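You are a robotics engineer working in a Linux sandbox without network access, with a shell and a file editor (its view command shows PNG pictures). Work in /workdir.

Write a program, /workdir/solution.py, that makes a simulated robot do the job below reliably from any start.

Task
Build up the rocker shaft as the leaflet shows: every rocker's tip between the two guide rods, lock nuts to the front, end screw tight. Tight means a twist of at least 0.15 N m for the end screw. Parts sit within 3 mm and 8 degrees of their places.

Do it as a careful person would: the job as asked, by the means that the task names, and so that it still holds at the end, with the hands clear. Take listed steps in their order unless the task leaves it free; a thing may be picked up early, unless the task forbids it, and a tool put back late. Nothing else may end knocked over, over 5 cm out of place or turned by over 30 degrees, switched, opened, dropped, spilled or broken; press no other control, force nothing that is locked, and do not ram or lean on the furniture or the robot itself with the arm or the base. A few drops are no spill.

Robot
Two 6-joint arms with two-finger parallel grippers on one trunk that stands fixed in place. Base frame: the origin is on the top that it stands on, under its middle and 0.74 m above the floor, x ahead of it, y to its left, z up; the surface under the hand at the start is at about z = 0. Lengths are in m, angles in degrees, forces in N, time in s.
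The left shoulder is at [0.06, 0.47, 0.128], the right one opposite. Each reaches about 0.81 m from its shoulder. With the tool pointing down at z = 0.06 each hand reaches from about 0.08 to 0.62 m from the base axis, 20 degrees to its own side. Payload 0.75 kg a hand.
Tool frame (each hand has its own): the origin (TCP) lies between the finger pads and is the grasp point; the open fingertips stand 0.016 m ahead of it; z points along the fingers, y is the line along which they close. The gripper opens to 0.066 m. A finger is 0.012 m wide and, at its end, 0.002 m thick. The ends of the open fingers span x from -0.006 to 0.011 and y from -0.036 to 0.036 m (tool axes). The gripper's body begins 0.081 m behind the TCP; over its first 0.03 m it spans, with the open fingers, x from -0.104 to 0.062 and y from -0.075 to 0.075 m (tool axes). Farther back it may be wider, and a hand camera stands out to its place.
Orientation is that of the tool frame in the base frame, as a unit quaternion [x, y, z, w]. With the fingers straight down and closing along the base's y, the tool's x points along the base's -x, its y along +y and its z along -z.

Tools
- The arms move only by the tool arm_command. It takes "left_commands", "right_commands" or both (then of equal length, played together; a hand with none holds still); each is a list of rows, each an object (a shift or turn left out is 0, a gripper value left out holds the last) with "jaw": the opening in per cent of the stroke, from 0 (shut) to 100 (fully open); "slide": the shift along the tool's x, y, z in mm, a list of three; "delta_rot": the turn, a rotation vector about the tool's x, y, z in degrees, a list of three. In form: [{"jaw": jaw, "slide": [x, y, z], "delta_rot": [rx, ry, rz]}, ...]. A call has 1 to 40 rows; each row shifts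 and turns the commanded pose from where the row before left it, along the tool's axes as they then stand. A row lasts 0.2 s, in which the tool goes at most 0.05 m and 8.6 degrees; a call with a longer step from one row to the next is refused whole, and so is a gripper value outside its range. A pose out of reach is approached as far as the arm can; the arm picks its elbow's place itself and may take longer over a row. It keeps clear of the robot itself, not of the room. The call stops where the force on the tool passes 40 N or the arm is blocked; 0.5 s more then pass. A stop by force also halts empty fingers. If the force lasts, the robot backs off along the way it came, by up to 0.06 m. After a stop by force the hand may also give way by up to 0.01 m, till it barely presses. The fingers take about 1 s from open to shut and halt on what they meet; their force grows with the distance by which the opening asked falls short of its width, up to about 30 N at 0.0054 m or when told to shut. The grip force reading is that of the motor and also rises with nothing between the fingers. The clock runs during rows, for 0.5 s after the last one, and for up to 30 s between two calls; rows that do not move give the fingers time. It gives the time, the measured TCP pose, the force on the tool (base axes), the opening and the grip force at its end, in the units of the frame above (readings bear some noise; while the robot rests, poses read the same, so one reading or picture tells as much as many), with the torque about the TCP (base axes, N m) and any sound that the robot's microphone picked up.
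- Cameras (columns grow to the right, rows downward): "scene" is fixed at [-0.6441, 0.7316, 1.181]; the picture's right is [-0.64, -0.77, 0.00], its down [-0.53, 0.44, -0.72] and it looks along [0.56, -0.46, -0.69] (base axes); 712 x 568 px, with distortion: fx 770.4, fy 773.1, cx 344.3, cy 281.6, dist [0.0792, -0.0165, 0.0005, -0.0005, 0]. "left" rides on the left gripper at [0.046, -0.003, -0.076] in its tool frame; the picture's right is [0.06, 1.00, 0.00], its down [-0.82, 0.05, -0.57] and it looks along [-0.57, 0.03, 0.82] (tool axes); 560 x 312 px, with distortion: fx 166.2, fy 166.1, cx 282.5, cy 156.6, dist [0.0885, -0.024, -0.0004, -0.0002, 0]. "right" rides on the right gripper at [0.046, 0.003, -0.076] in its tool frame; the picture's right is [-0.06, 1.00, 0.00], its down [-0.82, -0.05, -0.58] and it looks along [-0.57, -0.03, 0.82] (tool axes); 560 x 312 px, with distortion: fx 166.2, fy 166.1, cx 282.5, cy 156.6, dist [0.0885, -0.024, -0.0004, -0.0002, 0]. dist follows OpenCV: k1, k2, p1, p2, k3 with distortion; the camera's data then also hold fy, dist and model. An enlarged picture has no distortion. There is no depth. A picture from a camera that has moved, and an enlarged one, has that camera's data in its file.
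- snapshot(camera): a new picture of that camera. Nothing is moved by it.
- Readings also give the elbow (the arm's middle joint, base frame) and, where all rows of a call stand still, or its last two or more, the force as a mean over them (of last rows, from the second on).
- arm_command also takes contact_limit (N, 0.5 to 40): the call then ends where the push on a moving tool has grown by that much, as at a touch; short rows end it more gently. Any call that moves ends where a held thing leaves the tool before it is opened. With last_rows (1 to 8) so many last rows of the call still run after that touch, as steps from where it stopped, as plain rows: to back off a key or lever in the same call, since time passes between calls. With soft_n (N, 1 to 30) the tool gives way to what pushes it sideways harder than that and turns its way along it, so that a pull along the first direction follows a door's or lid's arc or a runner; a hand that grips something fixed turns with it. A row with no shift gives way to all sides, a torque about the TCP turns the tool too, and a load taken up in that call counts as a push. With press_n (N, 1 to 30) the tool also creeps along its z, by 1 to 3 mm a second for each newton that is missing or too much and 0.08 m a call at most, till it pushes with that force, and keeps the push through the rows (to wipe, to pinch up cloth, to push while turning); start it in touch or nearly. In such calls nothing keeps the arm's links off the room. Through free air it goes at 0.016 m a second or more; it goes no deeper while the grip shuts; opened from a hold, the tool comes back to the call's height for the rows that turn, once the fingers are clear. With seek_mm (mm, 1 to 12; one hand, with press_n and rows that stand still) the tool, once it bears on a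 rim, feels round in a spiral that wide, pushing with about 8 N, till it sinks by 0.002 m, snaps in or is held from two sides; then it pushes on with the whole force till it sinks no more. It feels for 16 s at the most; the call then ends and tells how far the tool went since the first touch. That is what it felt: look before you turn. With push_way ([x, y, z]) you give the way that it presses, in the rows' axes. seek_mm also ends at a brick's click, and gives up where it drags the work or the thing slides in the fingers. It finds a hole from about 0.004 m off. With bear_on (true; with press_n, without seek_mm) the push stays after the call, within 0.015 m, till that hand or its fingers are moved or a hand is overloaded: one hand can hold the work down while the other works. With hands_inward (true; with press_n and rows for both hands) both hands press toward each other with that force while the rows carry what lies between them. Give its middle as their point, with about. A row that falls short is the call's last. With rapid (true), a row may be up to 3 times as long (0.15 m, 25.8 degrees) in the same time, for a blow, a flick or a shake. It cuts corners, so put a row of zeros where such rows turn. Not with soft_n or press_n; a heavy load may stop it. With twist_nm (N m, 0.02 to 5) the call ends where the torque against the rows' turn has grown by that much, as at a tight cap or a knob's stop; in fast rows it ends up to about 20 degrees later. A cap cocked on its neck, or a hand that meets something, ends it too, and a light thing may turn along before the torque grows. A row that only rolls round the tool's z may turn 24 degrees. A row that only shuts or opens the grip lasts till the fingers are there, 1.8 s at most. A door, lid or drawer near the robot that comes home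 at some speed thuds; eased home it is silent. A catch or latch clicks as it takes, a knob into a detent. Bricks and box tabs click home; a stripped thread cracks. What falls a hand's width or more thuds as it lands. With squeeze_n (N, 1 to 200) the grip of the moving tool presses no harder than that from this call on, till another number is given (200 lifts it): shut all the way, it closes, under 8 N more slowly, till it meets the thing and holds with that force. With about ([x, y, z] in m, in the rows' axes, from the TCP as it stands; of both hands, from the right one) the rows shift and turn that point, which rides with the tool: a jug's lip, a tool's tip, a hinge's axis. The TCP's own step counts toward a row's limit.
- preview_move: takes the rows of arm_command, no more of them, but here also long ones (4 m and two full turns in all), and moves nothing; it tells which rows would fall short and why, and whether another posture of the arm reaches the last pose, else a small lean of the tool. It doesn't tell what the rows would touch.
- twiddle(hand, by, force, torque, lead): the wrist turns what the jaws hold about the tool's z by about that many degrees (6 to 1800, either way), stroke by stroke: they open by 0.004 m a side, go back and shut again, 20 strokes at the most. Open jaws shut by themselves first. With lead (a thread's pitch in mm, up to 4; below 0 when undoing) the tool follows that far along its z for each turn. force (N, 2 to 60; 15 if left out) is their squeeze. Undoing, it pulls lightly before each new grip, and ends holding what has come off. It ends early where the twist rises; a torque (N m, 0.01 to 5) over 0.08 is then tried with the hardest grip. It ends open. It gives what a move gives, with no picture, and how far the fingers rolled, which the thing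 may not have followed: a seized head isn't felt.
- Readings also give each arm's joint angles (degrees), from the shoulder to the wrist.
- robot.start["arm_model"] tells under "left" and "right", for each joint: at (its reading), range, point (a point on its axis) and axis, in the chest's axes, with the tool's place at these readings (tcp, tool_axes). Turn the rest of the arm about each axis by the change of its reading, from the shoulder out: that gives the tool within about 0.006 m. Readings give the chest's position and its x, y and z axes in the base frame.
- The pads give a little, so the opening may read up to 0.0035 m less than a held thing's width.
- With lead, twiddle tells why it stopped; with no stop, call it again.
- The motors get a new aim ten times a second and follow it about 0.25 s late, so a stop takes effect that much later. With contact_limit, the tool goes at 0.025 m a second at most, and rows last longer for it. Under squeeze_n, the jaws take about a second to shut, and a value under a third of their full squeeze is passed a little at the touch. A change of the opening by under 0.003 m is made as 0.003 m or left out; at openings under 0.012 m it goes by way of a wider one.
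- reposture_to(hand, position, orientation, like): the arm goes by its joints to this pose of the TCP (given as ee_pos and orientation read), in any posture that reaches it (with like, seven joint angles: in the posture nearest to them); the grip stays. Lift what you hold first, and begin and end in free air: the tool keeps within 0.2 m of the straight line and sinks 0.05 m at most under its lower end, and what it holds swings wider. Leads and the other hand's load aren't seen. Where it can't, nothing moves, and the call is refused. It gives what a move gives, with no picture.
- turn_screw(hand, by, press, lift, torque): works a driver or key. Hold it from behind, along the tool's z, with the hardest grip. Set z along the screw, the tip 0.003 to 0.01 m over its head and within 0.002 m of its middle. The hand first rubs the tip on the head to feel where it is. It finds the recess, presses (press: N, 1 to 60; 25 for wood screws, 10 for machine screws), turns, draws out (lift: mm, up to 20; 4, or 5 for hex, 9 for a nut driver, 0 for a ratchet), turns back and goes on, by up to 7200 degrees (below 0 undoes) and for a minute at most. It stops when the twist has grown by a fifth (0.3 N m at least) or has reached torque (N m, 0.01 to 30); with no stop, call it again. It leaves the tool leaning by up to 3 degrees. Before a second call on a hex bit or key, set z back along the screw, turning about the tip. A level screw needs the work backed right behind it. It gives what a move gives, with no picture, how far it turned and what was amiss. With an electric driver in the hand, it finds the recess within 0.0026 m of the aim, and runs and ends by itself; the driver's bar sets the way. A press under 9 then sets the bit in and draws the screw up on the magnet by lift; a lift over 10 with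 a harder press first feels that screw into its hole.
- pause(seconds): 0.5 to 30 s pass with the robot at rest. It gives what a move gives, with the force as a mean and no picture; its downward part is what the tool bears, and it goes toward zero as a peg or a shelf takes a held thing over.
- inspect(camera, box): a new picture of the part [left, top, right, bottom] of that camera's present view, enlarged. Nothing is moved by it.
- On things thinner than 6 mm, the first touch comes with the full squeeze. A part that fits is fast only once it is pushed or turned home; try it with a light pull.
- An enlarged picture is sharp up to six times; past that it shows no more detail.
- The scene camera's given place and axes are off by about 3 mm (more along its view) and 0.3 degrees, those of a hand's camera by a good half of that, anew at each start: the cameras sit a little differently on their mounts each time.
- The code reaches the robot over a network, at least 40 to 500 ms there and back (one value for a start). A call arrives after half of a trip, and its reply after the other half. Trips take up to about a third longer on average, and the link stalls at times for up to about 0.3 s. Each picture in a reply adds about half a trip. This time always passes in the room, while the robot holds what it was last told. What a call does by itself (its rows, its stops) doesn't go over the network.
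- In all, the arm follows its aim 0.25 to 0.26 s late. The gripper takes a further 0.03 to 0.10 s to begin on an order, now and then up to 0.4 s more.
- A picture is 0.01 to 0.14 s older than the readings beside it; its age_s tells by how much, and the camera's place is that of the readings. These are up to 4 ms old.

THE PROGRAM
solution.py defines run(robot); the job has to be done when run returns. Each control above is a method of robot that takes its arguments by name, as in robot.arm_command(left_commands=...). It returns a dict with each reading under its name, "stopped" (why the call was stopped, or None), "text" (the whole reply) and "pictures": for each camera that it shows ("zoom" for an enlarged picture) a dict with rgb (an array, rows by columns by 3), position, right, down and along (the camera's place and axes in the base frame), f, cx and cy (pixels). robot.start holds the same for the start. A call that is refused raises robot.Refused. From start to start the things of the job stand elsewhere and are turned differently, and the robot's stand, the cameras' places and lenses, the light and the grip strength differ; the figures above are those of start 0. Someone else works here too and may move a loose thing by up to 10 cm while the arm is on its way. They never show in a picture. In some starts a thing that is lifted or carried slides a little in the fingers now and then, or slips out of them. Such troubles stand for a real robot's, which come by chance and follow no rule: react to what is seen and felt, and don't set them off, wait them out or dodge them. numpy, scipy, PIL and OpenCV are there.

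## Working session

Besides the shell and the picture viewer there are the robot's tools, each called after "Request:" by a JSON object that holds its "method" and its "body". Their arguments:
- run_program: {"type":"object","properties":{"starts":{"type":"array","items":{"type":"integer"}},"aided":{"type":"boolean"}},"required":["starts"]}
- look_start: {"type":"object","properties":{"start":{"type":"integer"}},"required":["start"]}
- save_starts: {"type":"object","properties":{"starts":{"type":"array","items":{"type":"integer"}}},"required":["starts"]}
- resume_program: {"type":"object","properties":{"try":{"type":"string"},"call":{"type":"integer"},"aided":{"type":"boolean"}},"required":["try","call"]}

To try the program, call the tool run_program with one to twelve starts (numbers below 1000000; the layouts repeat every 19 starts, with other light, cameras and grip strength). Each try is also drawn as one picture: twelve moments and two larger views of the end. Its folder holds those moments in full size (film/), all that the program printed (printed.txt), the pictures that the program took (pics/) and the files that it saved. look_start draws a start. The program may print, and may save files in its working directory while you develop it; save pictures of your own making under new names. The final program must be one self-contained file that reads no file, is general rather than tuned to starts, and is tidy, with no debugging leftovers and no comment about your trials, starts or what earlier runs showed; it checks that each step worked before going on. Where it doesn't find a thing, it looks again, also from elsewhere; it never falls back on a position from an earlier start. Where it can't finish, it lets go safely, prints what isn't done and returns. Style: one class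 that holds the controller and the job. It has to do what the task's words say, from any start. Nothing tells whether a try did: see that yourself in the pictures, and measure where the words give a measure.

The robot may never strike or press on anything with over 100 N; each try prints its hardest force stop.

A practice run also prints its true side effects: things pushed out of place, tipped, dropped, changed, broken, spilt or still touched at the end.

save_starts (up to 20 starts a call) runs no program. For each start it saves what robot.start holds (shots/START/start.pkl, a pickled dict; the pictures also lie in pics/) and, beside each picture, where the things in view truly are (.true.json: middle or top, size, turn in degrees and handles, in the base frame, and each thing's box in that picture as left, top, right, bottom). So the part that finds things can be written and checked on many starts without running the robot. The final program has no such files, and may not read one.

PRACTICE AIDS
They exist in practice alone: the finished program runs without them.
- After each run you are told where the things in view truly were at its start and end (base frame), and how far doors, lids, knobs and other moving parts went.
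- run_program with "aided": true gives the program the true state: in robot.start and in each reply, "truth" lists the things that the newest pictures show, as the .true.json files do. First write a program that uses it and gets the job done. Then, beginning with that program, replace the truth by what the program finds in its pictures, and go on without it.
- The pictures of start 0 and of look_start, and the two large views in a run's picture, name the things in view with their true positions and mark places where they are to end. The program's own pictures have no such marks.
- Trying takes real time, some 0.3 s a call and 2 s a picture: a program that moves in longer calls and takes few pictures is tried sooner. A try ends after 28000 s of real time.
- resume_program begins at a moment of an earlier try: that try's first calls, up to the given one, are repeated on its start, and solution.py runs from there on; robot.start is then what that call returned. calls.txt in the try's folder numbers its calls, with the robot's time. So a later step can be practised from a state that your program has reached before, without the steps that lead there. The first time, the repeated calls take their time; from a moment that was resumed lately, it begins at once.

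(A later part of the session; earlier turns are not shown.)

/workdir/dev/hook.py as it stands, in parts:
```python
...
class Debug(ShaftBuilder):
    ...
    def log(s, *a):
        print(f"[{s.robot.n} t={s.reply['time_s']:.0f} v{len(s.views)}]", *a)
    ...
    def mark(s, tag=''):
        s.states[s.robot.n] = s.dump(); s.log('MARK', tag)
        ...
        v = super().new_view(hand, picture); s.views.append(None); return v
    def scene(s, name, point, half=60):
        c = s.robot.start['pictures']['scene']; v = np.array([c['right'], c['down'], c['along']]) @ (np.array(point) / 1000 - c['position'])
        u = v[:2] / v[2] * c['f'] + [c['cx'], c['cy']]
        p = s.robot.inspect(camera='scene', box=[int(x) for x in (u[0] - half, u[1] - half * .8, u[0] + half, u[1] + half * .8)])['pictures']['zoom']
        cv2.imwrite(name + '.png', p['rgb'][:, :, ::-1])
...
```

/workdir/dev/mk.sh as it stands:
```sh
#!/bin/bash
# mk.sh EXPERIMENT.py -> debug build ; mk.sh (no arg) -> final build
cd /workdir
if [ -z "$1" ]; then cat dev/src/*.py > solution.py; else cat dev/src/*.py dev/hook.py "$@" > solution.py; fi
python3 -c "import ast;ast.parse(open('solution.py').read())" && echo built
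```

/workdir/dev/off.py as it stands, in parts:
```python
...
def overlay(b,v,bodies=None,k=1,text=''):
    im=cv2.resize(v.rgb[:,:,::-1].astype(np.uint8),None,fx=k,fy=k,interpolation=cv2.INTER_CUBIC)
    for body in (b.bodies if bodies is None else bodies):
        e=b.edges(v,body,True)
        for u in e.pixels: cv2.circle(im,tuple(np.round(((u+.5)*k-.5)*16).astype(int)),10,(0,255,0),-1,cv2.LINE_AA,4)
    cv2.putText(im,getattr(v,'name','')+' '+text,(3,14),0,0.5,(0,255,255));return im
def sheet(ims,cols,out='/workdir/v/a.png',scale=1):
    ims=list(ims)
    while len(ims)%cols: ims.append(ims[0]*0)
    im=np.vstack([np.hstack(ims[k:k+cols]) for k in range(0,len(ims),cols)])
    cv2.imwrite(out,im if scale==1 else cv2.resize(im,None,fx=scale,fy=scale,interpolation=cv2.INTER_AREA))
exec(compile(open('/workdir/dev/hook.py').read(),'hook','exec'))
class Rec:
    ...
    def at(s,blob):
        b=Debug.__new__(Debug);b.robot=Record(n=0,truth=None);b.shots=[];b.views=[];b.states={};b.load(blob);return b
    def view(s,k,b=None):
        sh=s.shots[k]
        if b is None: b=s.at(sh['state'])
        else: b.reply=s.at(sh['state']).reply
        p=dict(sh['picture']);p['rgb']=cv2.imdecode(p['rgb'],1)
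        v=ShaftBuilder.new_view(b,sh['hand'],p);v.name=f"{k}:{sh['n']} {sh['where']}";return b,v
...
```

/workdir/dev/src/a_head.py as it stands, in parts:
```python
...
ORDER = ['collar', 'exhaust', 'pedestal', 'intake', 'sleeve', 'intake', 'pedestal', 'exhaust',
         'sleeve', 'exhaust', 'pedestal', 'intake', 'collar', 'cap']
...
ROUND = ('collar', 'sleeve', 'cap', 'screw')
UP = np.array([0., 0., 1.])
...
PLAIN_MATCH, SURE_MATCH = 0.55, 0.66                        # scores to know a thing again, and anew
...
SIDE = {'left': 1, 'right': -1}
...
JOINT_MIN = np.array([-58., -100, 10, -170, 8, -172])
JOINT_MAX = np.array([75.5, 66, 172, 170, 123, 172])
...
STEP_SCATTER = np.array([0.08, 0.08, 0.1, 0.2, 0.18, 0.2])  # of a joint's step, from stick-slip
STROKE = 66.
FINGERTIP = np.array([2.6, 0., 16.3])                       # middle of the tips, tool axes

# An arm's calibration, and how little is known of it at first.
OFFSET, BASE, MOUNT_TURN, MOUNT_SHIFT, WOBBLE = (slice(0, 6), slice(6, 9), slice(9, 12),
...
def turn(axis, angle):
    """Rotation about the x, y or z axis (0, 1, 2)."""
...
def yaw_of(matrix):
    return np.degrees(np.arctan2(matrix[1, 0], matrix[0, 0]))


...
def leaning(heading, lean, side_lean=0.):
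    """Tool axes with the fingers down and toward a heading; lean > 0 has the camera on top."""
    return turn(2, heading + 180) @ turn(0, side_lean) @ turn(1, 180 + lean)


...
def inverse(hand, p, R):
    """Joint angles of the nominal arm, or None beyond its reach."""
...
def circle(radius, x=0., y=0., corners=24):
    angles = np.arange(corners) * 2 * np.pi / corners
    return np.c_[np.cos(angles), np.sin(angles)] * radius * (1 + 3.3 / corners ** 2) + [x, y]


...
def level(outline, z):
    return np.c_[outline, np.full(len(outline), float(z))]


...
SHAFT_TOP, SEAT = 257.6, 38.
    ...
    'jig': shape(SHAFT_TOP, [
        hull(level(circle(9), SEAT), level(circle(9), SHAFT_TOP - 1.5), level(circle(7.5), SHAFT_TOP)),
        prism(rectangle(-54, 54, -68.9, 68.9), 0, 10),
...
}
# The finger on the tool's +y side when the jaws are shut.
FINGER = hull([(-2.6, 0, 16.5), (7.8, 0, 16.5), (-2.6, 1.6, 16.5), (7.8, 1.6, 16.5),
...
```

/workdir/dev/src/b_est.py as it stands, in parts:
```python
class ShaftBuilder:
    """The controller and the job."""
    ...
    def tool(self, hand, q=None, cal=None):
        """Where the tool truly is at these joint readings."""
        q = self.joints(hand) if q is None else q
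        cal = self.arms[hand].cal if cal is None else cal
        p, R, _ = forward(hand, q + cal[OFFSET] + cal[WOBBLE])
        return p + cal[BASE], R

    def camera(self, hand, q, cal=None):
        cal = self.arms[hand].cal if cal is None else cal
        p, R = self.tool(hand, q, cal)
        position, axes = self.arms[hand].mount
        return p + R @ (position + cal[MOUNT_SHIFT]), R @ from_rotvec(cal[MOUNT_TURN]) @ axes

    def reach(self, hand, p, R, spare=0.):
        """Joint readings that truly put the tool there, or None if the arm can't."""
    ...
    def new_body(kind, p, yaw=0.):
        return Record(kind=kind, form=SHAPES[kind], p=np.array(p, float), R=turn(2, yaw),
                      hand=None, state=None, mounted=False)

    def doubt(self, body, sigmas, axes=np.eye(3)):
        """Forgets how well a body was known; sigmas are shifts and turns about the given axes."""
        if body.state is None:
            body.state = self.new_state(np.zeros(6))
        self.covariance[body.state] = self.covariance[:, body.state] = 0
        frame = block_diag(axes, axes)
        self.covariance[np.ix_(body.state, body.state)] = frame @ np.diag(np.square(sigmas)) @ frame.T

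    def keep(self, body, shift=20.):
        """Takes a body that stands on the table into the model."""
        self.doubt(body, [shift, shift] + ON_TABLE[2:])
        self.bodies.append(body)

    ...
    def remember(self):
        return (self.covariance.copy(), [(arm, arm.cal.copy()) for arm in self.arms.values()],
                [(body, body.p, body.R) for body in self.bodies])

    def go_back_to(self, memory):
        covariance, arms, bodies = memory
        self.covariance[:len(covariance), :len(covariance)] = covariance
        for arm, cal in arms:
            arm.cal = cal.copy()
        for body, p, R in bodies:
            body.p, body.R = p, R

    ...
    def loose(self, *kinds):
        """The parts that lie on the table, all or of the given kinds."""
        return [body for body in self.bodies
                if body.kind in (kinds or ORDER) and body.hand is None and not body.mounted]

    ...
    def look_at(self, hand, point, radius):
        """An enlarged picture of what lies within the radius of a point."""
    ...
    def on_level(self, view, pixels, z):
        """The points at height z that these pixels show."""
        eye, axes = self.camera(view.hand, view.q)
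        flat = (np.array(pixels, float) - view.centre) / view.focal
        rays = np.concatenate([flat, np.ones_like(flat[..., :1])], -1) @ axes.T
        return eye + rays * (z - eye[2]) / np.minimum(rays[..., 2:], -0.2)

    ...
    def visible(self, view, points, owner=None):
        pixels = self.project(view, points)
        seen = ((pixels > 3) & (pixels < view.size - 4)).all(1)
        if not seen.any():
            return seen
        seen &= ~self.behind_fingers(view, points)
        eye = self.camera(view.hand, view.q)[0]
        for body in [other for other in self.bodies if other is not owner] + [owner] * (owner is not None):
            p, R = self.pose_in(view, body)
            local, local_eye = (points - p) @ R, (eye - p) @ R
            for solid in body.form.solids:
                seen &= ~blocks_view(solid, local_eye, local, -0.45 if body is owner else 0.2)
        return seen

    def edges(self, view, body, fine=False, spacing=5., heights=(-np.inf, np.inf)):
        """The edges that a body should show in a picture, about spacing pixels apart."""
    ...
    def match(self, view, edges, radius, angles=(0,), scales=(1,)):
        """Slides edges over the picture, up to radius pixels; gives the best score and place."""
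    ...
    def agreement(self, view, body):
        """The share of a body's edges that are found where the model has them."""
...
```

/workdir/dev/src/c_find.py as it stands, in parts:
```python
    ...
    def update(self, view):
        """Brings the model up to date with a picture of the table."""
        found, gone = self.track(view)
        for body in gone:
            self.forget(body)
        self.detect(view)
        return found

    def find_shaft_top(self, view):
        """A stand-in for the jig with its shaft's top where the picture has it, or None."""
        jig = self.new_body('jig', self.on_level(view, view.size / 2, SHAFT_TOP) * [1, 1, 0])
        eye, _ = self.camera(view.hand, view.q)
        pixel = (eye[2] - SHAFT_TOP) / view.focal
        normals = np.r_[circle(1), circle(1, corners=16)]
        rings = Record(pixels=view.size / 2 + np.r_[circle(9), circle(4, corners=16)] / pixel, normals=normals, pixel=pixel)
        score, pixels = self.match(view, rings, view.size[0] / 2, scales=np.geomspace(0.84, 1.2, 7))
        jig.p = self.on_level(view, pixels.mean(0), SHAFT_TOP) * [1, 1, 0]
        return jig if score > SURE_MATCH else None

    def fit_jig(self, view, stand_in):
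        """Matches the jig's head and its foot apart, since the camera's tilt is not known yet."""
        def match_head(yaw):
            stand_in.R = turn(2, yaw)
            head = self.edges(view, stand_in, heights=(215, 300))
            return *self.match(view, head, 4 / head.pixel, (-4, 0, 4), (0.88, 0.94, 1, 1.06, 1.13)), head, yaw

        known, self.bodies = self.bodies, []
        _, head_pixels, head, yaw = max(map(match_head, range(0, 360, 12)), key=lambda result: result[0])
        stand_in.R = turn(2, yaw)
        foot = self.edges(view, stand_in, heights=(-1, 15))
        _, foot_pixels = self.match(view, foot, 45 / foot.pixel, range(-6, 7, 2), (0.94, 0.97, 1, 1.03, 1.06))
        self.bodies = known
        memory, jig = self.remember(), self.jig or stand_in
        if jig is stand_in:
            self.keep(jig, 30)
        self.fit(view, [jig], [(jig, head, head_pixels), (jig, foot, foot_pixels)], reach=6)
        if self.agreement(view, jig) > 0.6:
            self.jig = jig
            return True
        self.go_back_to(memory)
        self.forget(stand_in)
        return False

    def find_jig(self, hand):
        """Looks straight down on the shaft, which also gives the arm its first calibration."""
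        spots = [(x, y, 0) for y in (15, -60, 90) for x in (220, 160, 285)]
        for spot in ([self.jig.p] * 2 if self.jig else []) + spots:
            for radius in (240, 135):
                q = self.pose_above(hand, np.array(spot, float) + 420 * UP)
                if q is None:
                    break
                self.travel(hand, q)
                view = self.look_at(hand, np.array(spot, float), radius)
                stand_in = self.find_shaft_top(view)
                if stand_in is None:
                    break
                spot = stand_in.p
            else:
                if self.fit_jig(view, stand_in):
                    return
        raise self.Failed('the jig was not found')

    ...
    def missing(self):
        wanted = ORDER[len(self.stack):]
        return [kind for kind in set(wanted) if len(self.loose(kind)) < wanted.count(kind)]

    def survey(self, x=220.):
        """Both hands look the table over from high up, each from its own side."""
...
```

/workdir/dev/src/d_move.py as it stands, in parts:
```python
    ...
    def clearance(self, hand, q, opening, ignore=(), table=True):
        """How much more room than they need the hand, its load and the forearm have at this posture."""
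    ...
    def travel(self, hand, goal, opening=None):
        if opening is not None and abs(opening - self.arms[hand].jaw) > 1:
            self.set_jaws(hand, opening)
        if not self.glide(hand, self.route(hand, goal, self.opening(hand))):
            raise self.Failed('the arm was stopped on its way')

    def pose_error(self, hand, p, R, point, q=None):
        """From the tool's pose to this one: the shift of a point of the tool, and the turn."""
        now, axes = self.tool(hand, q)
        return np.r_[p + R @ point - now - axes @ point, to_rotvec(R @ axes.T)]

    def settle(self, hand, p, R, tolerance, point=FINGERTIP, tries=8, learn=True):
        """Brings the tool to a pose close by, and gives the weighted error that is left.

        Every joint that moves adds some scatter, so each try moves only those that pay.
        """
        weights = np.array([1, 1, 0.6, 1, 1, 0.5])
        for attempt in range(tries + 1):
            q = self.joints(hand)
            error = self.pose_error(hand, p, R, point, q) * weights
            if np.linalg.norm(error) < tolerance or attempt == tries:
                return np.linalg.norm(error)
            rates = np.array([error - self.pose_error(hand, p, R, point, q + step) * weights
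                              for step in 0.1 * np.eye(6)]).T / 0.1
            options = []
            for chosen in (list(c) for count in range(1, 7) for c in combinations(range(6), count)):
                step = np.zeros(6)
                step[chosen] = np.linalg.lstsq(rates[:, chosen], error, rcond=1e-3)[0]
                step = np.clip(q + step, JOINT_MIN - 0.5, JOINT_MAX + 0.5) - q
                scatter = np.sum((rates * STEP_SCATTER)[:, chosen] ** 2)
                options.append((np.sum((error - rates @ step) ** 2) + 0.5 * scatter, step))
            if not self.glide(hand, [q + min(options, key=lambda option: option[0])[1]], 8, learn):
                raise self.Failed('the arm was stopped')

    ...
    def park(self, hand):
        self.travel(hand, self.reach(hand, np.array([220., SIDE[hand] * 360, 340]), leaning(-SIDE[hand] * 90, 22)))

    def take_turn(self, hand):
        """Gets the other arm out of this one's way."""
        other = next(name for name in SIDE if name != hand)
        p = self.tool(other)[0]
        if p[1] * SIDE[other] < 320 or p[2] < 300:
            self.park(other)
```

View /workdir/v/a.png

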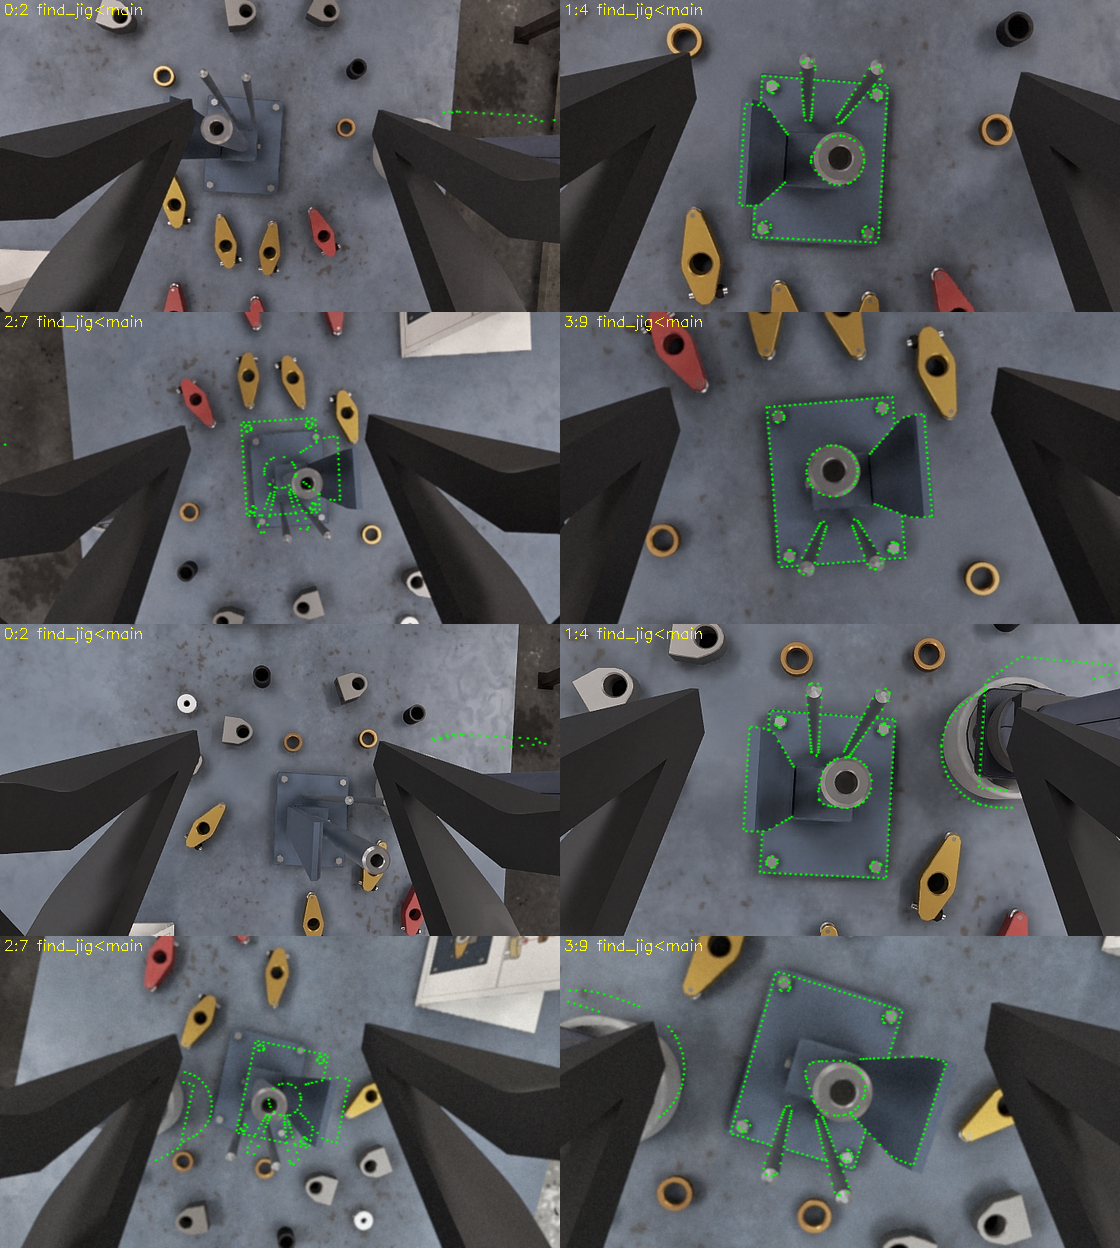

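```bash
cd /workdir; python3 - <<'EOF'
import re
f='dev/src/c_find.py';s=open(f).read()
old=s[s.index("    def find_shaft_top"):s.index("        stand_in.R = turn(2, yaw)\n        foot =")]
new='''    def find_shaft_top(self, view):
        """A stand-in for the jig with its shaft's top where the picture has it, or None."""
        eye, _ = self.camera(view.hand, view.q)
        pixel = (eye[2] - SHAFT_TOP) / view.focal
        normals = np.r_[circle(1), circle(1, corners=16)]
        rings = Record(pixels=view.size / 2 + np.r_[circle(9), circle(4, corners=16)] / pixel, normals=normals, pixel=pixel)
        score, pixels = self.match(view, rings, view.size[0] / 2, scales=np.geomspace(0.8, 1.3, 9))
        scale = pixels.std(0).mean() / rings.pixels.std(0).mean()
        top = eye + (self.on_level(view, pixels.mean(0), SHAFT_TOP) - eye) / scale
        return self.new_body('jig', top - SHAFT_TOP * UP) if score > SURE_MATCH else None

    def fit_jig(self, view, stand_in):
        """Matches the jig's head and its foot apart, since the camera's tilt is not known yet."""
        def match_head(yaw):
            stand_in.R = turn(2, yaw)
            head = self.edges(view, stand_in, heights=(215, 300))
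            return *self.match(view, head, 4 / head.pixel, (-4, 0, 4), (0.92, 0.96, 1, 1.04, 1.08)), head, yaw

        known, self.bodies = self.bodies, []
        _, head_pixels, head, yaw = max(map(match_head, range(0, 360, 12)), key=lambda result: result[0])
'''
s=s.replace(old,new)
s=s.replace("""        if jig is stand_in:
            self.keep(jig, 30)""","""        if jig is stand_in:
            jig.p[2] = 0
            self.keep(jig, 30)""")
open(f,'w').write(s)
EOF
cat > dev/t5.py <<'EOF'
from off import *
r=Rec('011_start11');b,v=r.view(3)
si=b.find_shaft_top(v);print(si.p, b.camera('right',v.q)[0]);print(b.fit_jig(v,si),b.agreement(v,b.jig),b.jig.p,b.arms['right'].cal[:15],b.arms['left'].cal[:15])
sheet([overlay(b,v,None,2)],1)
EOF
cd dev; python3 t5.py
```

```text
[141.56  47.31  12.51] [141.4  47.2 419.7]
False 0.20306513409961685 [150.47  51.44   0.  ] [0. 0. 0. 0. 0. 0. 0. 0. 0. 0. 0. 0. 0. 0. 0.] [-0.1  -0.21 -0.18  2.75 -1.57  1.36  0.56  0.51 -0.52 -0.02  0.02 -0.01 -0.02 -0.02  0.  ]
```

```bash
cd /workdir/dev; cat > t5.py <<'EOF'
from off import *
r=Rec('011_start11');b,v=r.view(3)
si=b.find_shaft_top(v);print(si.p, b.camera('right',v.q)[0])
ims=[]
def fit(view,bodies,matched=(),reach=4.):
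    im=cv2.resize(v.rgb[:,:,::-1].astype(np.uint8),None,fx=2,fy=2)
    for (_,e,px),c in zip(matched,((0,255,0),(0,0,255))):
        for u in px: cv2.circle(im,tuple((u*2).astype(int)),2,c,-1)
    ims.append(im)
    ShaftBuilder.fit(b,view,bodies,matched,reach);ims.append(overlay(b,v,None,2));print(b.arms['right'].cal[:15],b.jig.p)
b.fit=fit
print(b.fit_jig(v,si),yaw_of(si.R))
sheet(ims,1)
EOF
python3 t5.py
```

```text
[141.56  47.31  12.51] [141.4  47.2 419.7]
[-0.03  0.17  0.11 -0.32 -0.21  0.14 -0.18 -0.13 -1.43 -0.    0.    0.   -0.02 -0.01  0.03] [151.74  51.67   0.  ]
False 180.0
```

View /workdir/v/a.png

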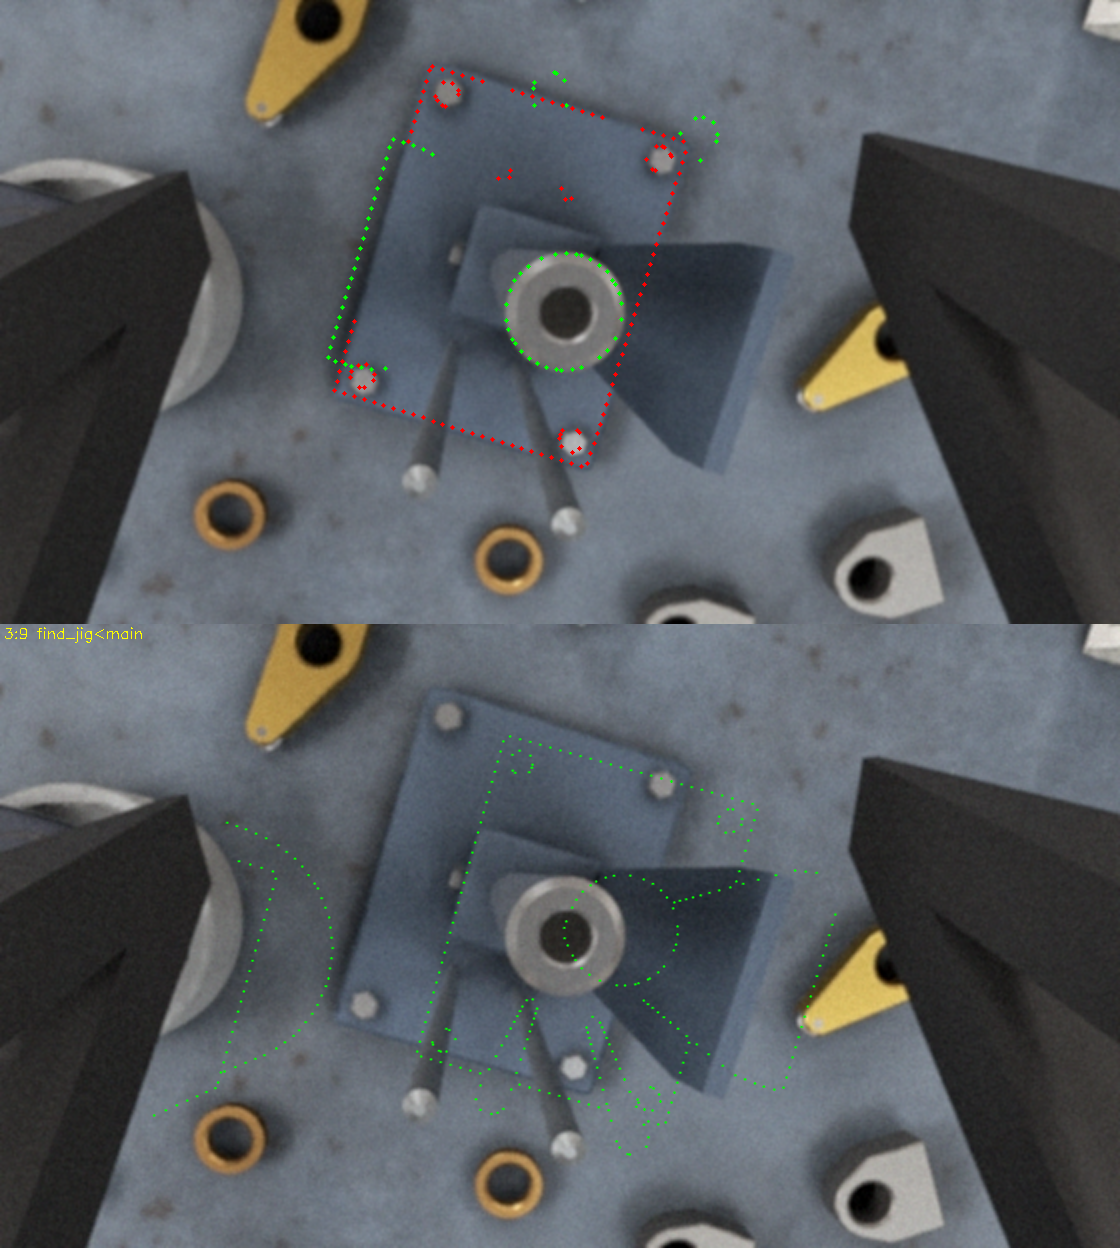

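```bash
cd /workdir; python3 - <<'EOF'
f='dev/src/c_find.py';s=open(f).read()
old=s[s.index("    def fit_jig"):s.index("    def find_jig")]
new='''    def fit_jig(self, view, stand_in):
        """Matches the jig's head and its foot apart, since the camera's tilt is not known yet."""
        def match(yaw, heights, radius, angles):
            stand_in.R = turn(2, yaw)
            edges = self.edges(view, stand_in, heights=heights)
            score, pixels = self.match(view, edges, radius / edges.pixel, angles, (0.93, 0.965, 1, 1.035, 1.07))
            return Record(score=score, yaw=yaw, edges=edges, pixels=pixels)

        heads = [match(yaw, (215, 300), 4, (-4, 0, 4)) for yaw in range(0, 360, 12)]
        for head in sorted(heads, key=lambda head: -head.score)[:5]:
            foot = match(head.yaw, (-1, 15), 45, range(-6, 7, 3))
            memory, jig = self.remember(), self.jig or self.new_body('jig', stand_in.p * [1, 1, 0], head.yaw)
            if jig is not self.jig:
                self.keep(jig, 30)
            self.fit(view, [jig], [(jig, end.edges, end.pixels) for end in (head, foot)], reach=6)
            if self.agreement(view, jig) > 0.7:
                self.jig = jig
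                return True
            self.go_back_to(memory)
        return False

'''
s=s.replace(old,new)
open(f,'w').write(s)
f='dev/src/b_est.py';s=open(f).read()
s=s.replace("""        self.covariance[:len(covariance), :len(covariance)] = covariance
        for arm, cal in arms:""","""        self.covariance, self.bodies = covariance.copy(), [body for body, _, _ in bodies]
        for arm, cal in arms:""")
s=s.replace("""        for body in [other for other in self.bodies if other is not owner] + [owner] * (owner is not None):
""","""        others = [body for body in self.bodies if owner is None or body is not owner and not body.kind == owner.kind == 'jig']
        for body in others + [owner] * (owner is not None):
""")
open(f,'w').write(s)
f='dev/src/a_head.py';s=open(f).read()
s=s.replace("level(circle(7.5), SHAFT_TOP)),","level(circle(7.5), SHAFT_TOP), bore=4.),")
open(f,'w').write(s)
EOF
cd dev; cat > t5.py <<'EOF'
from off import *
ims=[]
for run in ('011_start7','011_start11'):
  for k in (1,3):
    r=Rec(run);b,v=r.view(k);t=time.time()
    si=b.find_shaft_top(v);ok=b.fit_jig(v,si)
    print(ok,time.time()-t,ok and b.agreement(v,b.jig),b.jig.p,b.arms[v.hand].cal[:9]);ims.append(overlay(b,v))
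sheet(ims,2)
EOF
python3 t5.py
```

```text
True 1.6408665180206299 0.9440298507462687 [244.56  -4.18  -0.  ] [-0.13  0.06  0.06  2.88  0.07  1.73  0.68  0.25  0.14]
True 1.4999139308929443 0.9694656488549618 [252.87   3.04  -0.  ] [ 0.47 -0.28 -0.17  0.4  -2.01 -0.63 -3.59 -0.42 -2.35]
True 2.4915390014648438 0.959409594095941 [150.4   51.49   0.  ] [-0.09 -0.22 -0.18  2.75 -1.56  1.35  0.52  0.51 -0.5 ]
False 5.741135835647583 False [150.47  51.44   0.  ] [0. 0. 0. 0. 0. 0. 0. 0. 0.]
```

```bash
cd /workdir/dev; cat > t5.py <<'EOF'
from off import *
r=Rec('011_start11');b,v=r.view(3)
si=b.find_shaft_top(v);print(si.p, b.camera('right',v.q)[0])
ims=[]
def fit(view,bodies,matched=(),reach=4.):
    im=v.rgb[:,:,::-1].astype(np.uint8).copy()
    for (_,e,px),c in zip(matched,((0,255,0),(0,0,255))):
        for u in px: cv2.circle(im,tuple((u).astype(int)),1,c,-1)
    ims.append(im)
    ShaftBuilder.fit(b,view,bodies,matched,reach);ims.append(overlay(b,v,None));print(yaw_of(si.R),b.arms['right'].cal[:15],b.jig.p,b.agreement(v,b.jig))
b.fit=fit
print(b.fit_jig(v,si),yaw_of(si.R))
sheet(ims[:6],2)
EOF
python3 t5.py
```

```text
[141.56  47.31  12.51] [141.4  47.2 419.7]
-167.99999999999997 [-0.03  0.21  0.14 -0.27 -0.19  0.08 -0.15 -0.21 -1.69 -0.    0.    0.   -0.03 -0.01  0.04] [151.47  51.77   0.  ] 0.25622775800711745
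180.0 [-0.04  0.21  0.13 -0.3  -0.18  0.18 -0.12 -0.06 -1.53 -0.    0.    0.   -0.02 -0.    0.04] [151.58  51.56   0.  ] 0.26334519572953735
168.0 [-0.02  0.2   0.13 -0.29 -0.14  0.11 -0.14 -0.06 -1.45 -0.    0.    0.   -0.02 -0.    0.04] [151.48  51.55   0.  ] 0.2526690391459075
96.00000000000001 [ -5.67   2.76   0.49 -28.17  -8.55  37.21 -11.96  11.73 -28.54  -0.45   0.17   0.39  -0.31  -0.57   0.72] [301.71  39.92   0.  ] 0.36826347305389223
84.0 [ -5.46   5.6    2.04 -29.84  -9.92  36.36 -11.64  11.63 -47.46  -0.48   0.22   0.39  -0.53  -0.68   1.2 ] [296.85  39.88   0.  ] 0.4116222760290557
False 84.0
```

View /workdir/v/a.png

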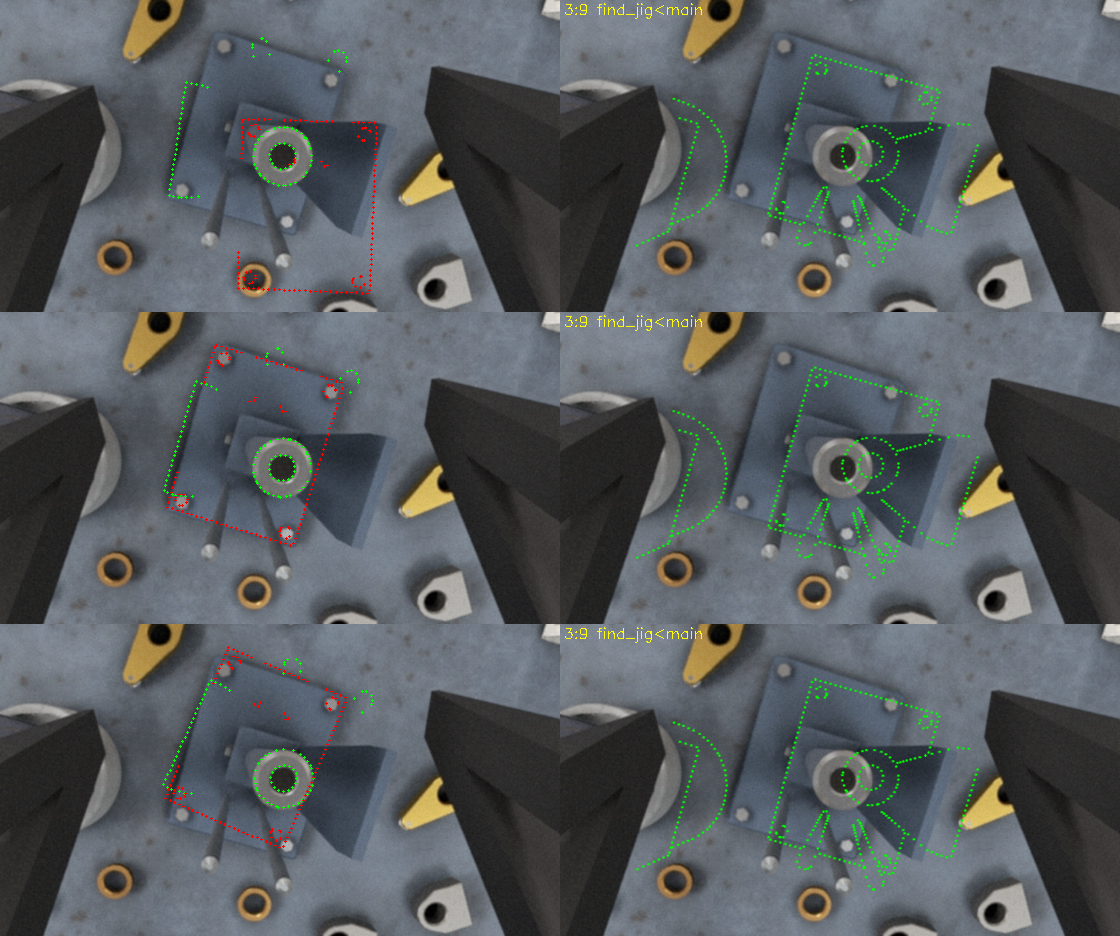

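```bash
cd /workdir; python3 - <<'EOF'
f='dev/src/c_find.py';s=open(f).read()
old=s[s.index("    def fit_jig"):s.index("    def find_jig")]
new='''    def fit_jig(self, view, stand_in):
        """Matches the jig's head and its foot apart, since the camera's tilt is not known yet."""
        def match(jig, heights, radius):
            edges = self.edges(view, stand_in, heights=heights)
            return jig, edges, self.match(view, edges, radius / edges.pixel, range(-6, 7, 3), (0.96, 1, 1.04))[1]

        yaws = [yaw_of(self.jig.R)] if self.jig else [a + b for a in (0, 15, -15, 30, -30, 45) for b in (0, 180, 90, 270)]
        for yaw in yaws:
            memory, stand_in.R = self.remember(), turn(2, yaw)
            jig = self.jig or self.new_body('jig', stand_in.p * [1, 1, 0], yaw)
            if jig is not self.jig:
                self.keep(jig, 30)
            self.fit(view, [jig], [match(jig, (215, 300), 2), match(jig, (-1, 15), 50)], reach=6)
            if self.agreement(view, jig) > 0.75:
                self.jig = jig
                return True
            self.go_back_to(memory)
        return False

'''
s=s.replace(old,new)
open(f,'w').write(s)
EOF
cd dev; cat > t5.py <<'EOF'
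from off import *
ims=[]
for run in ('011_start7','011_start11'):
  for k in (1,3):
    r=Rec(run);b,v=r.view(k);t=time.time()
    si=b.find_shaft_top(v);ok=b.fit_jig(v,si)
    print(ok,time.time()-t,ok and b.agreement(v,b.jig),b.jig.p,b.arms[v.hand].cal[:9]);ims.append(overlay(b,v))
sheet(ims,2)
EOF
python3 t5.py
```

```text
True 1.581770420074463 0.9402985074626866 [244.56  -4.18  -0.  ] [-0.13  0.06  0.06  2.88  0.07  1.73  0.68  0.25  0.14]
True 1.3104102611541748 0.9694656488549618 [252.88   3.06  -0.  ] [ 0.47 -0.27 -0.17  0.4  -2.02 -0.64 -3.6  -0.44 -2.45]
True 1.2486963272094727 0.959409594095941 [150.4   51.49   0.  ] [-0.09 -0.21 -0.18  2.75 -1.56  1.35  0.52  0.51 -0.5 ]
True 1.2268667221069336 0.926984126984127 [156.74  47.03   0.  ] [ 0.6   0.67  0.32 -5.19  0.43 -2.77 -2.76  3.14 -2.44]
```

```bash
cd /workdir; python3 - <<'EOF'
f='dev/src/a_head.py';s=open(f).read()
s=s.replace('''# The finger on the tool's +y side''','''# Ways to grip a part: the point between the fingertips, the hand's heading, the width, a cost.
ROCKER_GRIPS = [((0.3, 0, 8), ahead + skew, width, cost) for ahead in (0, 180) for sign in (1, -1)
                for skew, width, cost in ((0, 30.5, 0), (15 * sign, 31, 2), (30 * sign, 34, 6), (45 * sign, 41, 12))
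                if skew or sign > 0]
GRIPS = {
    'exhaust': ROCKER_GRIPS,
    'intake': ROCKER_GRIPS,
    'pedestal': [((0, 6.8, 10), heading, 42.5, 0) for heading in (0, 180)]
                + [((0, 14, 10), heading, 38, 1) for heading in (90, 270)],
    **{kind: [((0, 0, z), heading, width, 0) for heading in range(0, 360, 15)]
       for kind, z, width in (('collar', 5.5, 28), ('cap', 6, 28), ('sleeve', 10, 26), ('screw', 4.5, 13))},
}
# The finger on the tool's +y side''')
open(f,'w').write(s)
EOF
cat > dev/src/e_hand.py <<'EOF'
    # Planning.

    @staticmethod
    def grips(part, leans):
        """The tool's poses in the part's frame, the best first."""
        options = []
        for (point, heading, width, cost), lean in product(GRIPS[part.kind], leans):
            R, slant = leaning(heading, lean), np.sin(np.radians(lean))
            point = np.r_[point[:2], max(point[2], 2.6 + 4.5 * abs(slant))]
            options.append(Record(p=point - R @ (FINGERTIP - [3 * slant, 0, 0]), R=R, point=point, width=width,
                                  cost=cost + (abs(lean) - 30) ** 2 / 100 + 2 * (lean < 0)))
        return sorted(options, key=lambda grip: grip.cost)

    def posture(self, hand, grip, p, R, spare=1.5):
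        """Joint readings for this grip on a part in the given pose, or None."""
        return self.reach(hand, p + R @ grip.p, R @ grip.R, spare)

    def access(self, hand, grip, part, p, R):
        """The widest opening with which the hand can come to a part in this pose, or None."""
        postures = [self.posture(hand, grip, p + rise * UP, R) for rise in (0, 20, HOVER)]
        if any(q is None for q in postures):
            return None
        for opening in np.minimum(grip.width + np.array([20, 13]), STROKE):
            if all(self.clearance(hand, q, opening, [part]) > 0 for q in postures):
                return opening
        return None

    def seat_on_shaft(self, hand, grip, part):
        """The turn, and the lowest height, at which this grip can bring a part onto the shaft."""
        if part.kind in ROUND:
            ahead = yaw_of(grip.R) + 180
            turns = [turn(2, -SIDE[hand] * (90 + swing) - ahead) for swing in (0, 15, -15, 30, 45, 60)]
        else:
            turns = [self.jig.R @ turn(2, -90)]
        lowest = self.next_height()
        for R in turns:
            if self.posture(hand, grip, self.on_shaft(SHAFT_TOP + HOVER), R) is not None:
                for z in np.maximum([224, 229, 234], lowest):
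                    q = self.posture(hand, grip, self.on_shaft(z), R)
                    if q is not None and self.clearance(hand, q, grip.width + 8, [part, *self.stack[-1:]]) > 0:
                        return Record(R=R, z=z)
        return None

    def on_shaft(self, z):
        return self.jig.p + z * UP

    def next_height(self):
        return SEAT + sum(part.form.height for part in self.stack)

    def direct_plan(self, part, p, R):
        """The best hand and grip that take a part from this pose straight onto the shaft."""
        plans = []
        for hand, grip in product(SIDE, self.grips(part, (30, 36, 24, 18, 41))):
            q = self.posture(hand, grip, p, R)
            if q is not None:
                plans.append(Record(hand=hand, grip=grip, cost=grip.cost + self.strain(q) + 2 * (SIDE[hand] * p[1] < 0)))
        for plan in sorted(plans, key=lambda plan: plan.cost):
            plan.opening = self.access(plan.hand, plan.grip, part, p, R)
            if plan.opening and self.seat_on_shaft(plan.hand, plan.grip, part):
                return plan
        return None

    @staticmethod
    def strain(q):
        """A cost that grows as the wrist twists and as joints near their limits."""
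        return (q[3] / 40) ** 2 + (q[5] / 90) ** 2 + np.sum(np.maximum(5 - np.minimum(q - JOINT_MIN, JOINT_MAX - q), 0)) / 2

    # Handling.

    def tool_pose_for(self, part, p, R):
        """The tool's pose that gives the held part this one."""
        return p - R @ part.R.T @ part.p, R @ part.R.T

    def pick(self, part, plan):
        """Takes a part from the table; False if it turns out to lie elsewhere."""
        hand, grip, planned = plan.hand, plan.grip, part.p
        self.take_turn(hand)
        self.travel(hand, self.posture(hand, grip, part.p + HOVER * UP, part.R, 0), plan.opening)
        self.update(self.look_at(hand, part.p, 75))
        for rise, radius in ((HOVER, 40), (12, 30)):
            if all(part is not body for body in self.bodies) or np.linalg.norm(part.p - planned) > 15:
                return False
            if rise < HOVER:
                self.slide(hand, part.p + part.R @ grip.p + rise * UP, part.R @ grip.R)
            self.track(self.look_at(hand, part.p + part.R @ grip.point, radius), [part])
        self.settle(hand, part.p + part.R @ grip.p + 12 * UP, part.R @ grip.R, 1.5)
        self.slide(hand, part.p + part.R @ grip.p + UP, part.R @ grip.R, 6)
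        self.settle(hand, part.p + part.R @ grip.p, part.R @ grip.R, 1.2, tries=3, learn=False)
        self.set_jaws(hand, 0)
        p, R = self.tool(hand)
        part.hand, part.p, part.R = hand, (part.p - p) @ R, R.T @ part.R
        part.p[1] -= (part.p + part.R @ grip.point)[1]
        self.doubt(part, [2, 1, 2, 2, 4, 2])
        self.slide(hand, p + HOVER * UP, R)
        return True

    def align(self, part, p, R, tolerance):
        """Brings the held part to a pose by the shaft, going by what the hand's camera shows."""
        hand = part.hand
        for _ in range(4):
            self.track(self.look_at(hand, self.pose(part)[0], 34), [part, self.jig])
            pose = self.tool_pose_for(part, self.on_shaft(p), R)
            if np.linalg.norm(self.pose_error(hand, *pose, part.p) * ERROR_WEIGHTS) < tolerance:
                return
            self.settle(hand, *pose, 0.8 * tolerance, part.p)

    def thread(self, part, grip):
        hand = part.hand
        seat = self.seat_on_shaft(hand, grip, part)
        self.travel(hand, self.reach(hand, *self.tool_pose_for(part, self.on_shaft(SHAFT_TOP + 25), seat.R)))
        self.align(part, SHAFT_TOP + 25, seat.R, 2)
        self.slide(hand, *self.tool_pose_for(part, self.on_shaft(SHAFT_TOP + 5), seat.R))
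        self.align(part, SHAFT_TOP + 5, seat.R, 1)
        for z in (SHAFT_TOP - 6, seat.z):
            self.slide(hand, *self.tool_pose_for(part, self.on_shaft(z), seat.R), 5, False)
        self.set_jaws(hand, grip.width + 8)
        part.hand, part.mounted, part.p, part.R = None, True, self.on_shaft(self.next_height()), seat.R
        self.stack.append(part)
        p, R = self.tool(hand)
        self.slide(hand, p + (SHAFT_TOP + 20 - seat.z) * UP, R)

EOF
python3 - <<'EOF'
f='/workdir/dev/src/a_head.py';s=open(f).read()
s=s.replace("STROKE = 66.\n","STROKE = 66.\nHOVER = 40.                                                 # how high a hand waits over a place\nERROR_WEIGHTS = np.array([1, 1, 0.6, 1, 1, 0.5])            # of a pose's error in mm and degrees\n")
open(f,'w').write(s)
f='/workdir/dev/src/d_move.py';s=open(f).read()
s=s.replace("        weights = np.array([1, 1, 0.6, 1, 1, 0.5])\n","").replace("* weights","* ERROR_WEIGHTS")
if not s.endswith('\n\n'): s+='\n'
open(f,'w').write(s)
f='/workdir/dev/hook.py';s=open(f).read()
s=s.replace("    def scene(s, name","""    def stat(s, hand):
        r = s.reply; return f"F={r[hand + '_ft_force']} T={r[hand + '_torque']} w={r[hand + '_gripper_width'] * 1000:.1f} g={r[hand + '_gripper_force']}"
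    def settle(s, hand, p, R, tolerance, point=FINGERTIP, **k):
        n, e0 = s.robot.n, s.pose_error(hand, p, R, point); e = super().settle(hand, p, R, tolerance, point, **k)
        if s.verbose: s.log(' settle', e0, '->', s.pose_error(hand, p, R, point), s.robot.n - n, 'moves')
        return e
    def slide(s, hand, p, R, *a, **k):
        ok = super().slide(hand, p, R, *a, **k)
        if s.verbose: s.log(' slide', ok, p, 'err', s.pose_error(hand, p, R, FINGERTIP), s.stat(hand))
        return ok
    def set_jaws(s, hand, opening, **k):
        super().set_jaws(hand, opening, **k)
        if s.verbose: s.log(' jaws', opening, s.stat(hand))
    def track(s, view, bodies=None):
        found, gone = super().track(view, bodies)
        if s.verbose and bodies:
            for x in bodies:
                if x.kind != 'jig':
                    p, R = s.pose(x)
                    s.log(' track', x.kind, 'GONE' if any(x is g for g in gone) else 'ok' if any(x is g for g in found) else 'unseen', 'p', p, 'axis', np.degrees(R[:2, 2]), 'yaw %.1f' % yaw_of(R), 'agree %.2f' % s.agreement(view, x), 'inhand' * (x.hand is not None), x.p if x.hand else '', 'jig', s.jig.p[:2])
        return found, gone
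    verbose = True
    def scene(s, name""")
open(f,'w').write(s)
EOF
cat > dev/e2.py <<'EOF'


def main(b):
    for hand in SIDE:
        b.take_turn(hand); b.find_jig(hand); b.log('jig', b.jig.p, yaw_of(b.jig.R), b.arms[hand].cal[:9])
    b.park('right')
    b.survey()
    b.log([(x.kind[:3], x.p[:2].round(), round(yaw_of(x.R))) for x in b.bodies], b.missing())
    b.bodies = [x for x in b.bodies if x.kind != 'leaflet']
    b.mark('surveyed')
    for kind in ORDER[:3]:
        plans = [(x, b.direct_plan(x, x.p, x.R)) for x in b.loose(kind)]
        part, plan = min([x for x in plans if x[1]], key=lambda x: x[1].cost)
        b.log('PLAN', kind, part.p, plan.hand, plan.cost, plan.opening, (part.R @ plan.grip.R)[:, 2])
        assert b.pick(part, plan)
        b.mark('picked')
        b.thread(part, plan.grip)
        b.look_at(plan.hand, b.on_shaft(100), 60); b.scene('s_' + kind, b.on_shaft(130), 80)
        b.mark('threaded')
EOF
dev/mk.sh dev/e2.py
```

```text
built
```

Request:
{"method": "run_program", "body": {"starts": [7], "aided": true}}

```text
start 7: the program ran to its end; ended at 71 s after 40 calls; force stops 0; side effects: none; picture: runs/012_start7/film.png
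truly, at the start (base frame, m): thrust collar middle [0.097, -0.033, 0.005], turned -120.0 degrees; exhaust rocker middle [0.124, 0.127, 0.008], turned -63.0 degrees; shaft pedestal middle [0.143, -0.201, 0.01], turned -114.0 degrees; intake rocker middle [0.2, 0.155, 0.008], turned -93.0 degrees; spacer sleeve middle [0.088, -0.121, 0.01], turned -106.0 degrees; intake rocker middle [0.267, 0.147, 0.008], turned -75.0 degrees; shaft pedestal middle [0.264, -0.183, 0.01], turned -77.0 degrees; exhaust rocker middle [0.211, 0.269, 0.008], turned -80.0 degrees; spacer sleeve middle [0.167, -0.272, 0.01], turned -98.0 degrees; exhaust rocker middle [0.334, 0.253, 0.008], turned -87.0 degrees; shaft pedestal middle [0.431, -0.16, 0.01], turned -104.0 degrees; intake rocker middle [0.342, 0.09, 0.008], turned -79.0 degrees; thrust collar middle [0.368, -0.086, 0.005], turned -73.0 degrees; shaft end cap middle [0.415, -0.227, 0.006], turned -56.0 degrees; end screw middle [0.257, -0.327, 0.031], turned -95.0 degrees; hex key middle [0.327, -0.332, 0.048], turned -95.0 degrees
truly, at the end (base frame, m): thrust collar middle [0.097, -0.033, 0.005], turned -120.0 degrees; shaft pedestal middle [0.143, -0.201, 0.01], turned -114.0 degrees; intake rocker middle [0.2, 0.155, 0.008], turned -93.0 degrees; spacer sleeve middle [0.088, -0.121, 0.01], turned -106.0 degrees; intake rocker middle [0.267, 0.147, 0.008], turned -75.0 degrees; shaft pedestal middle [0.264, -0.183, 0.01], turned -77.0 degrees; exhaust rocker middle [0.211, 0.269, 0.008], turned -80.0 degrees; spacer sleeve middle [0.167, -0.272, 0.01], turned -98.0 degrees; exhaust rocker middle [0.334, 0.253, 0.008], turned -87.0 degrees; shaft pedestal middle [0.431, -0.16, 0.01], turned -104.0 degrees; intake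 rocker middle [0.342, 0.09, 0.008], turned -79.0 degrees; thrust collar middle [0.368, -0.086, 0.005], turned -73.0 degrees; shaft end cap middle [0.415, -0.227, 0.006], turned -56.0 degrees; end screw middle [0.257, -0.327, 0.031], turned -95.0 degrees; hex key middle [0.327, -0.332, 0.048], turned -95.0 degrees; screw block middle [0.292, -0.329, 0.018], turned -95.0 degrees
 [('tru', array([0., 0.]), 0), ('jig', array([249.,   2.]), 0), ('int', array([271., 149.]), -75), ('exh', array([127., 128.]), -63), ('exh', array([339., 255.]), -87), ('int', array([206., 157.]), -93), ('exh', array([215., 271.]), -79), ('col', array([103., -37.]), -3), ('sle', array([  94., -125.]), -4), ('int', array([347.,  92.]), -78), ('ped', array([ 262., -188.]), -77), ('ped', array([ 142., -202.]), -114), ('sle', array([ 173., -276.]), -2), ('ped', array([ 431., -162.]), -105), ('col', array([373., -90.]), -2), ('cap', array([ 420., -231.]), -4), ('lea', array([697., 123.]), 103), ('blo', array([ 301., -332.]), -95)] []
[40 t=68 v28] MARK surveyed
Traceback (most recent call last):
  File "solution.py", line 1242, in run
    main(b)
    ~~~~^^^
  File "solution.py", line 1259, in main
    part, plan = min([x for x in plans if x[1]], key=lambda x: x[1].cost)
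                 ~~~^^^^^^^^^^^^^^^^^^^^^^^^^^^^^^^^^^^^^^^^^^^^^^^^^^^^^
ValueError: min() iterable argument is empty
```

```bash
cd /workdir/dev; cat > t6.py <<'EOF'
from off import *
r=Rec('012');b=r.at(r.states[40])
x=b.loose('collar')[1];print(x.p)
for g in b.grips(x,(30,))[::3]:
    q=b.posture('right',g,x.p,x.R)
    print(yaw_of(g.R),q, q is not None and (b.clearance('right',q,48,[x]),b.clearance('right',q,48,[x],False)),b.seat_on_shaft('right',g,x))
for z in (224,234,298):
    R=turn(2,90-yaw_of(g.R)-180);print(inverse('right',b.on_shaft(z)+R@g.p,R@g.R))
EOF
python3 t6.py
```

```text
[373.12 -89.56   0.  ]
-7.016709298534876e-15 [ 60.41  28.83  96.15 -36.49  50.7  -94.32] (np.float64(-9.84754983039538), np.float64(-9.84754983039538)) None
44.99999999999999 [  51.27   21.36  109.31  -13.22   23.54 -160.34] (np.float64(1.476789663709889), np.float64(20.040475924149273)) None
89.99999999999999 [ 40.07  25.18 102.65  38.21  39.71 104.18] (np.float64(1.4767893728034895), np.float64(17.267357171958963)) None
135.0 [36.6  37.85 79.6  33.23 71.99 69.47] (np.float64(1.47677951608099), np.float64(25.01356720294568)) None
180.0 [ 40.42  54.83  47.13  21.64 103.17  41.5 ] (np.float64(1.4767815861635398), np.float64(17.190579894454814)) None
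-135.0 None False None
-90.00000000000003 [ 55.53  61.67  33.67 -14.92 113.54 -35.29] (np.float64(1.4767940487494453), np.float64(7.2138729181938785)) None
-44.999999999999964 [ 60.96  43.33  69.27 -27.62  82.97 -64.49] (np.float64(-37.52072005844103), np.float64(-37.52072005844103)) None
None
None
None
```

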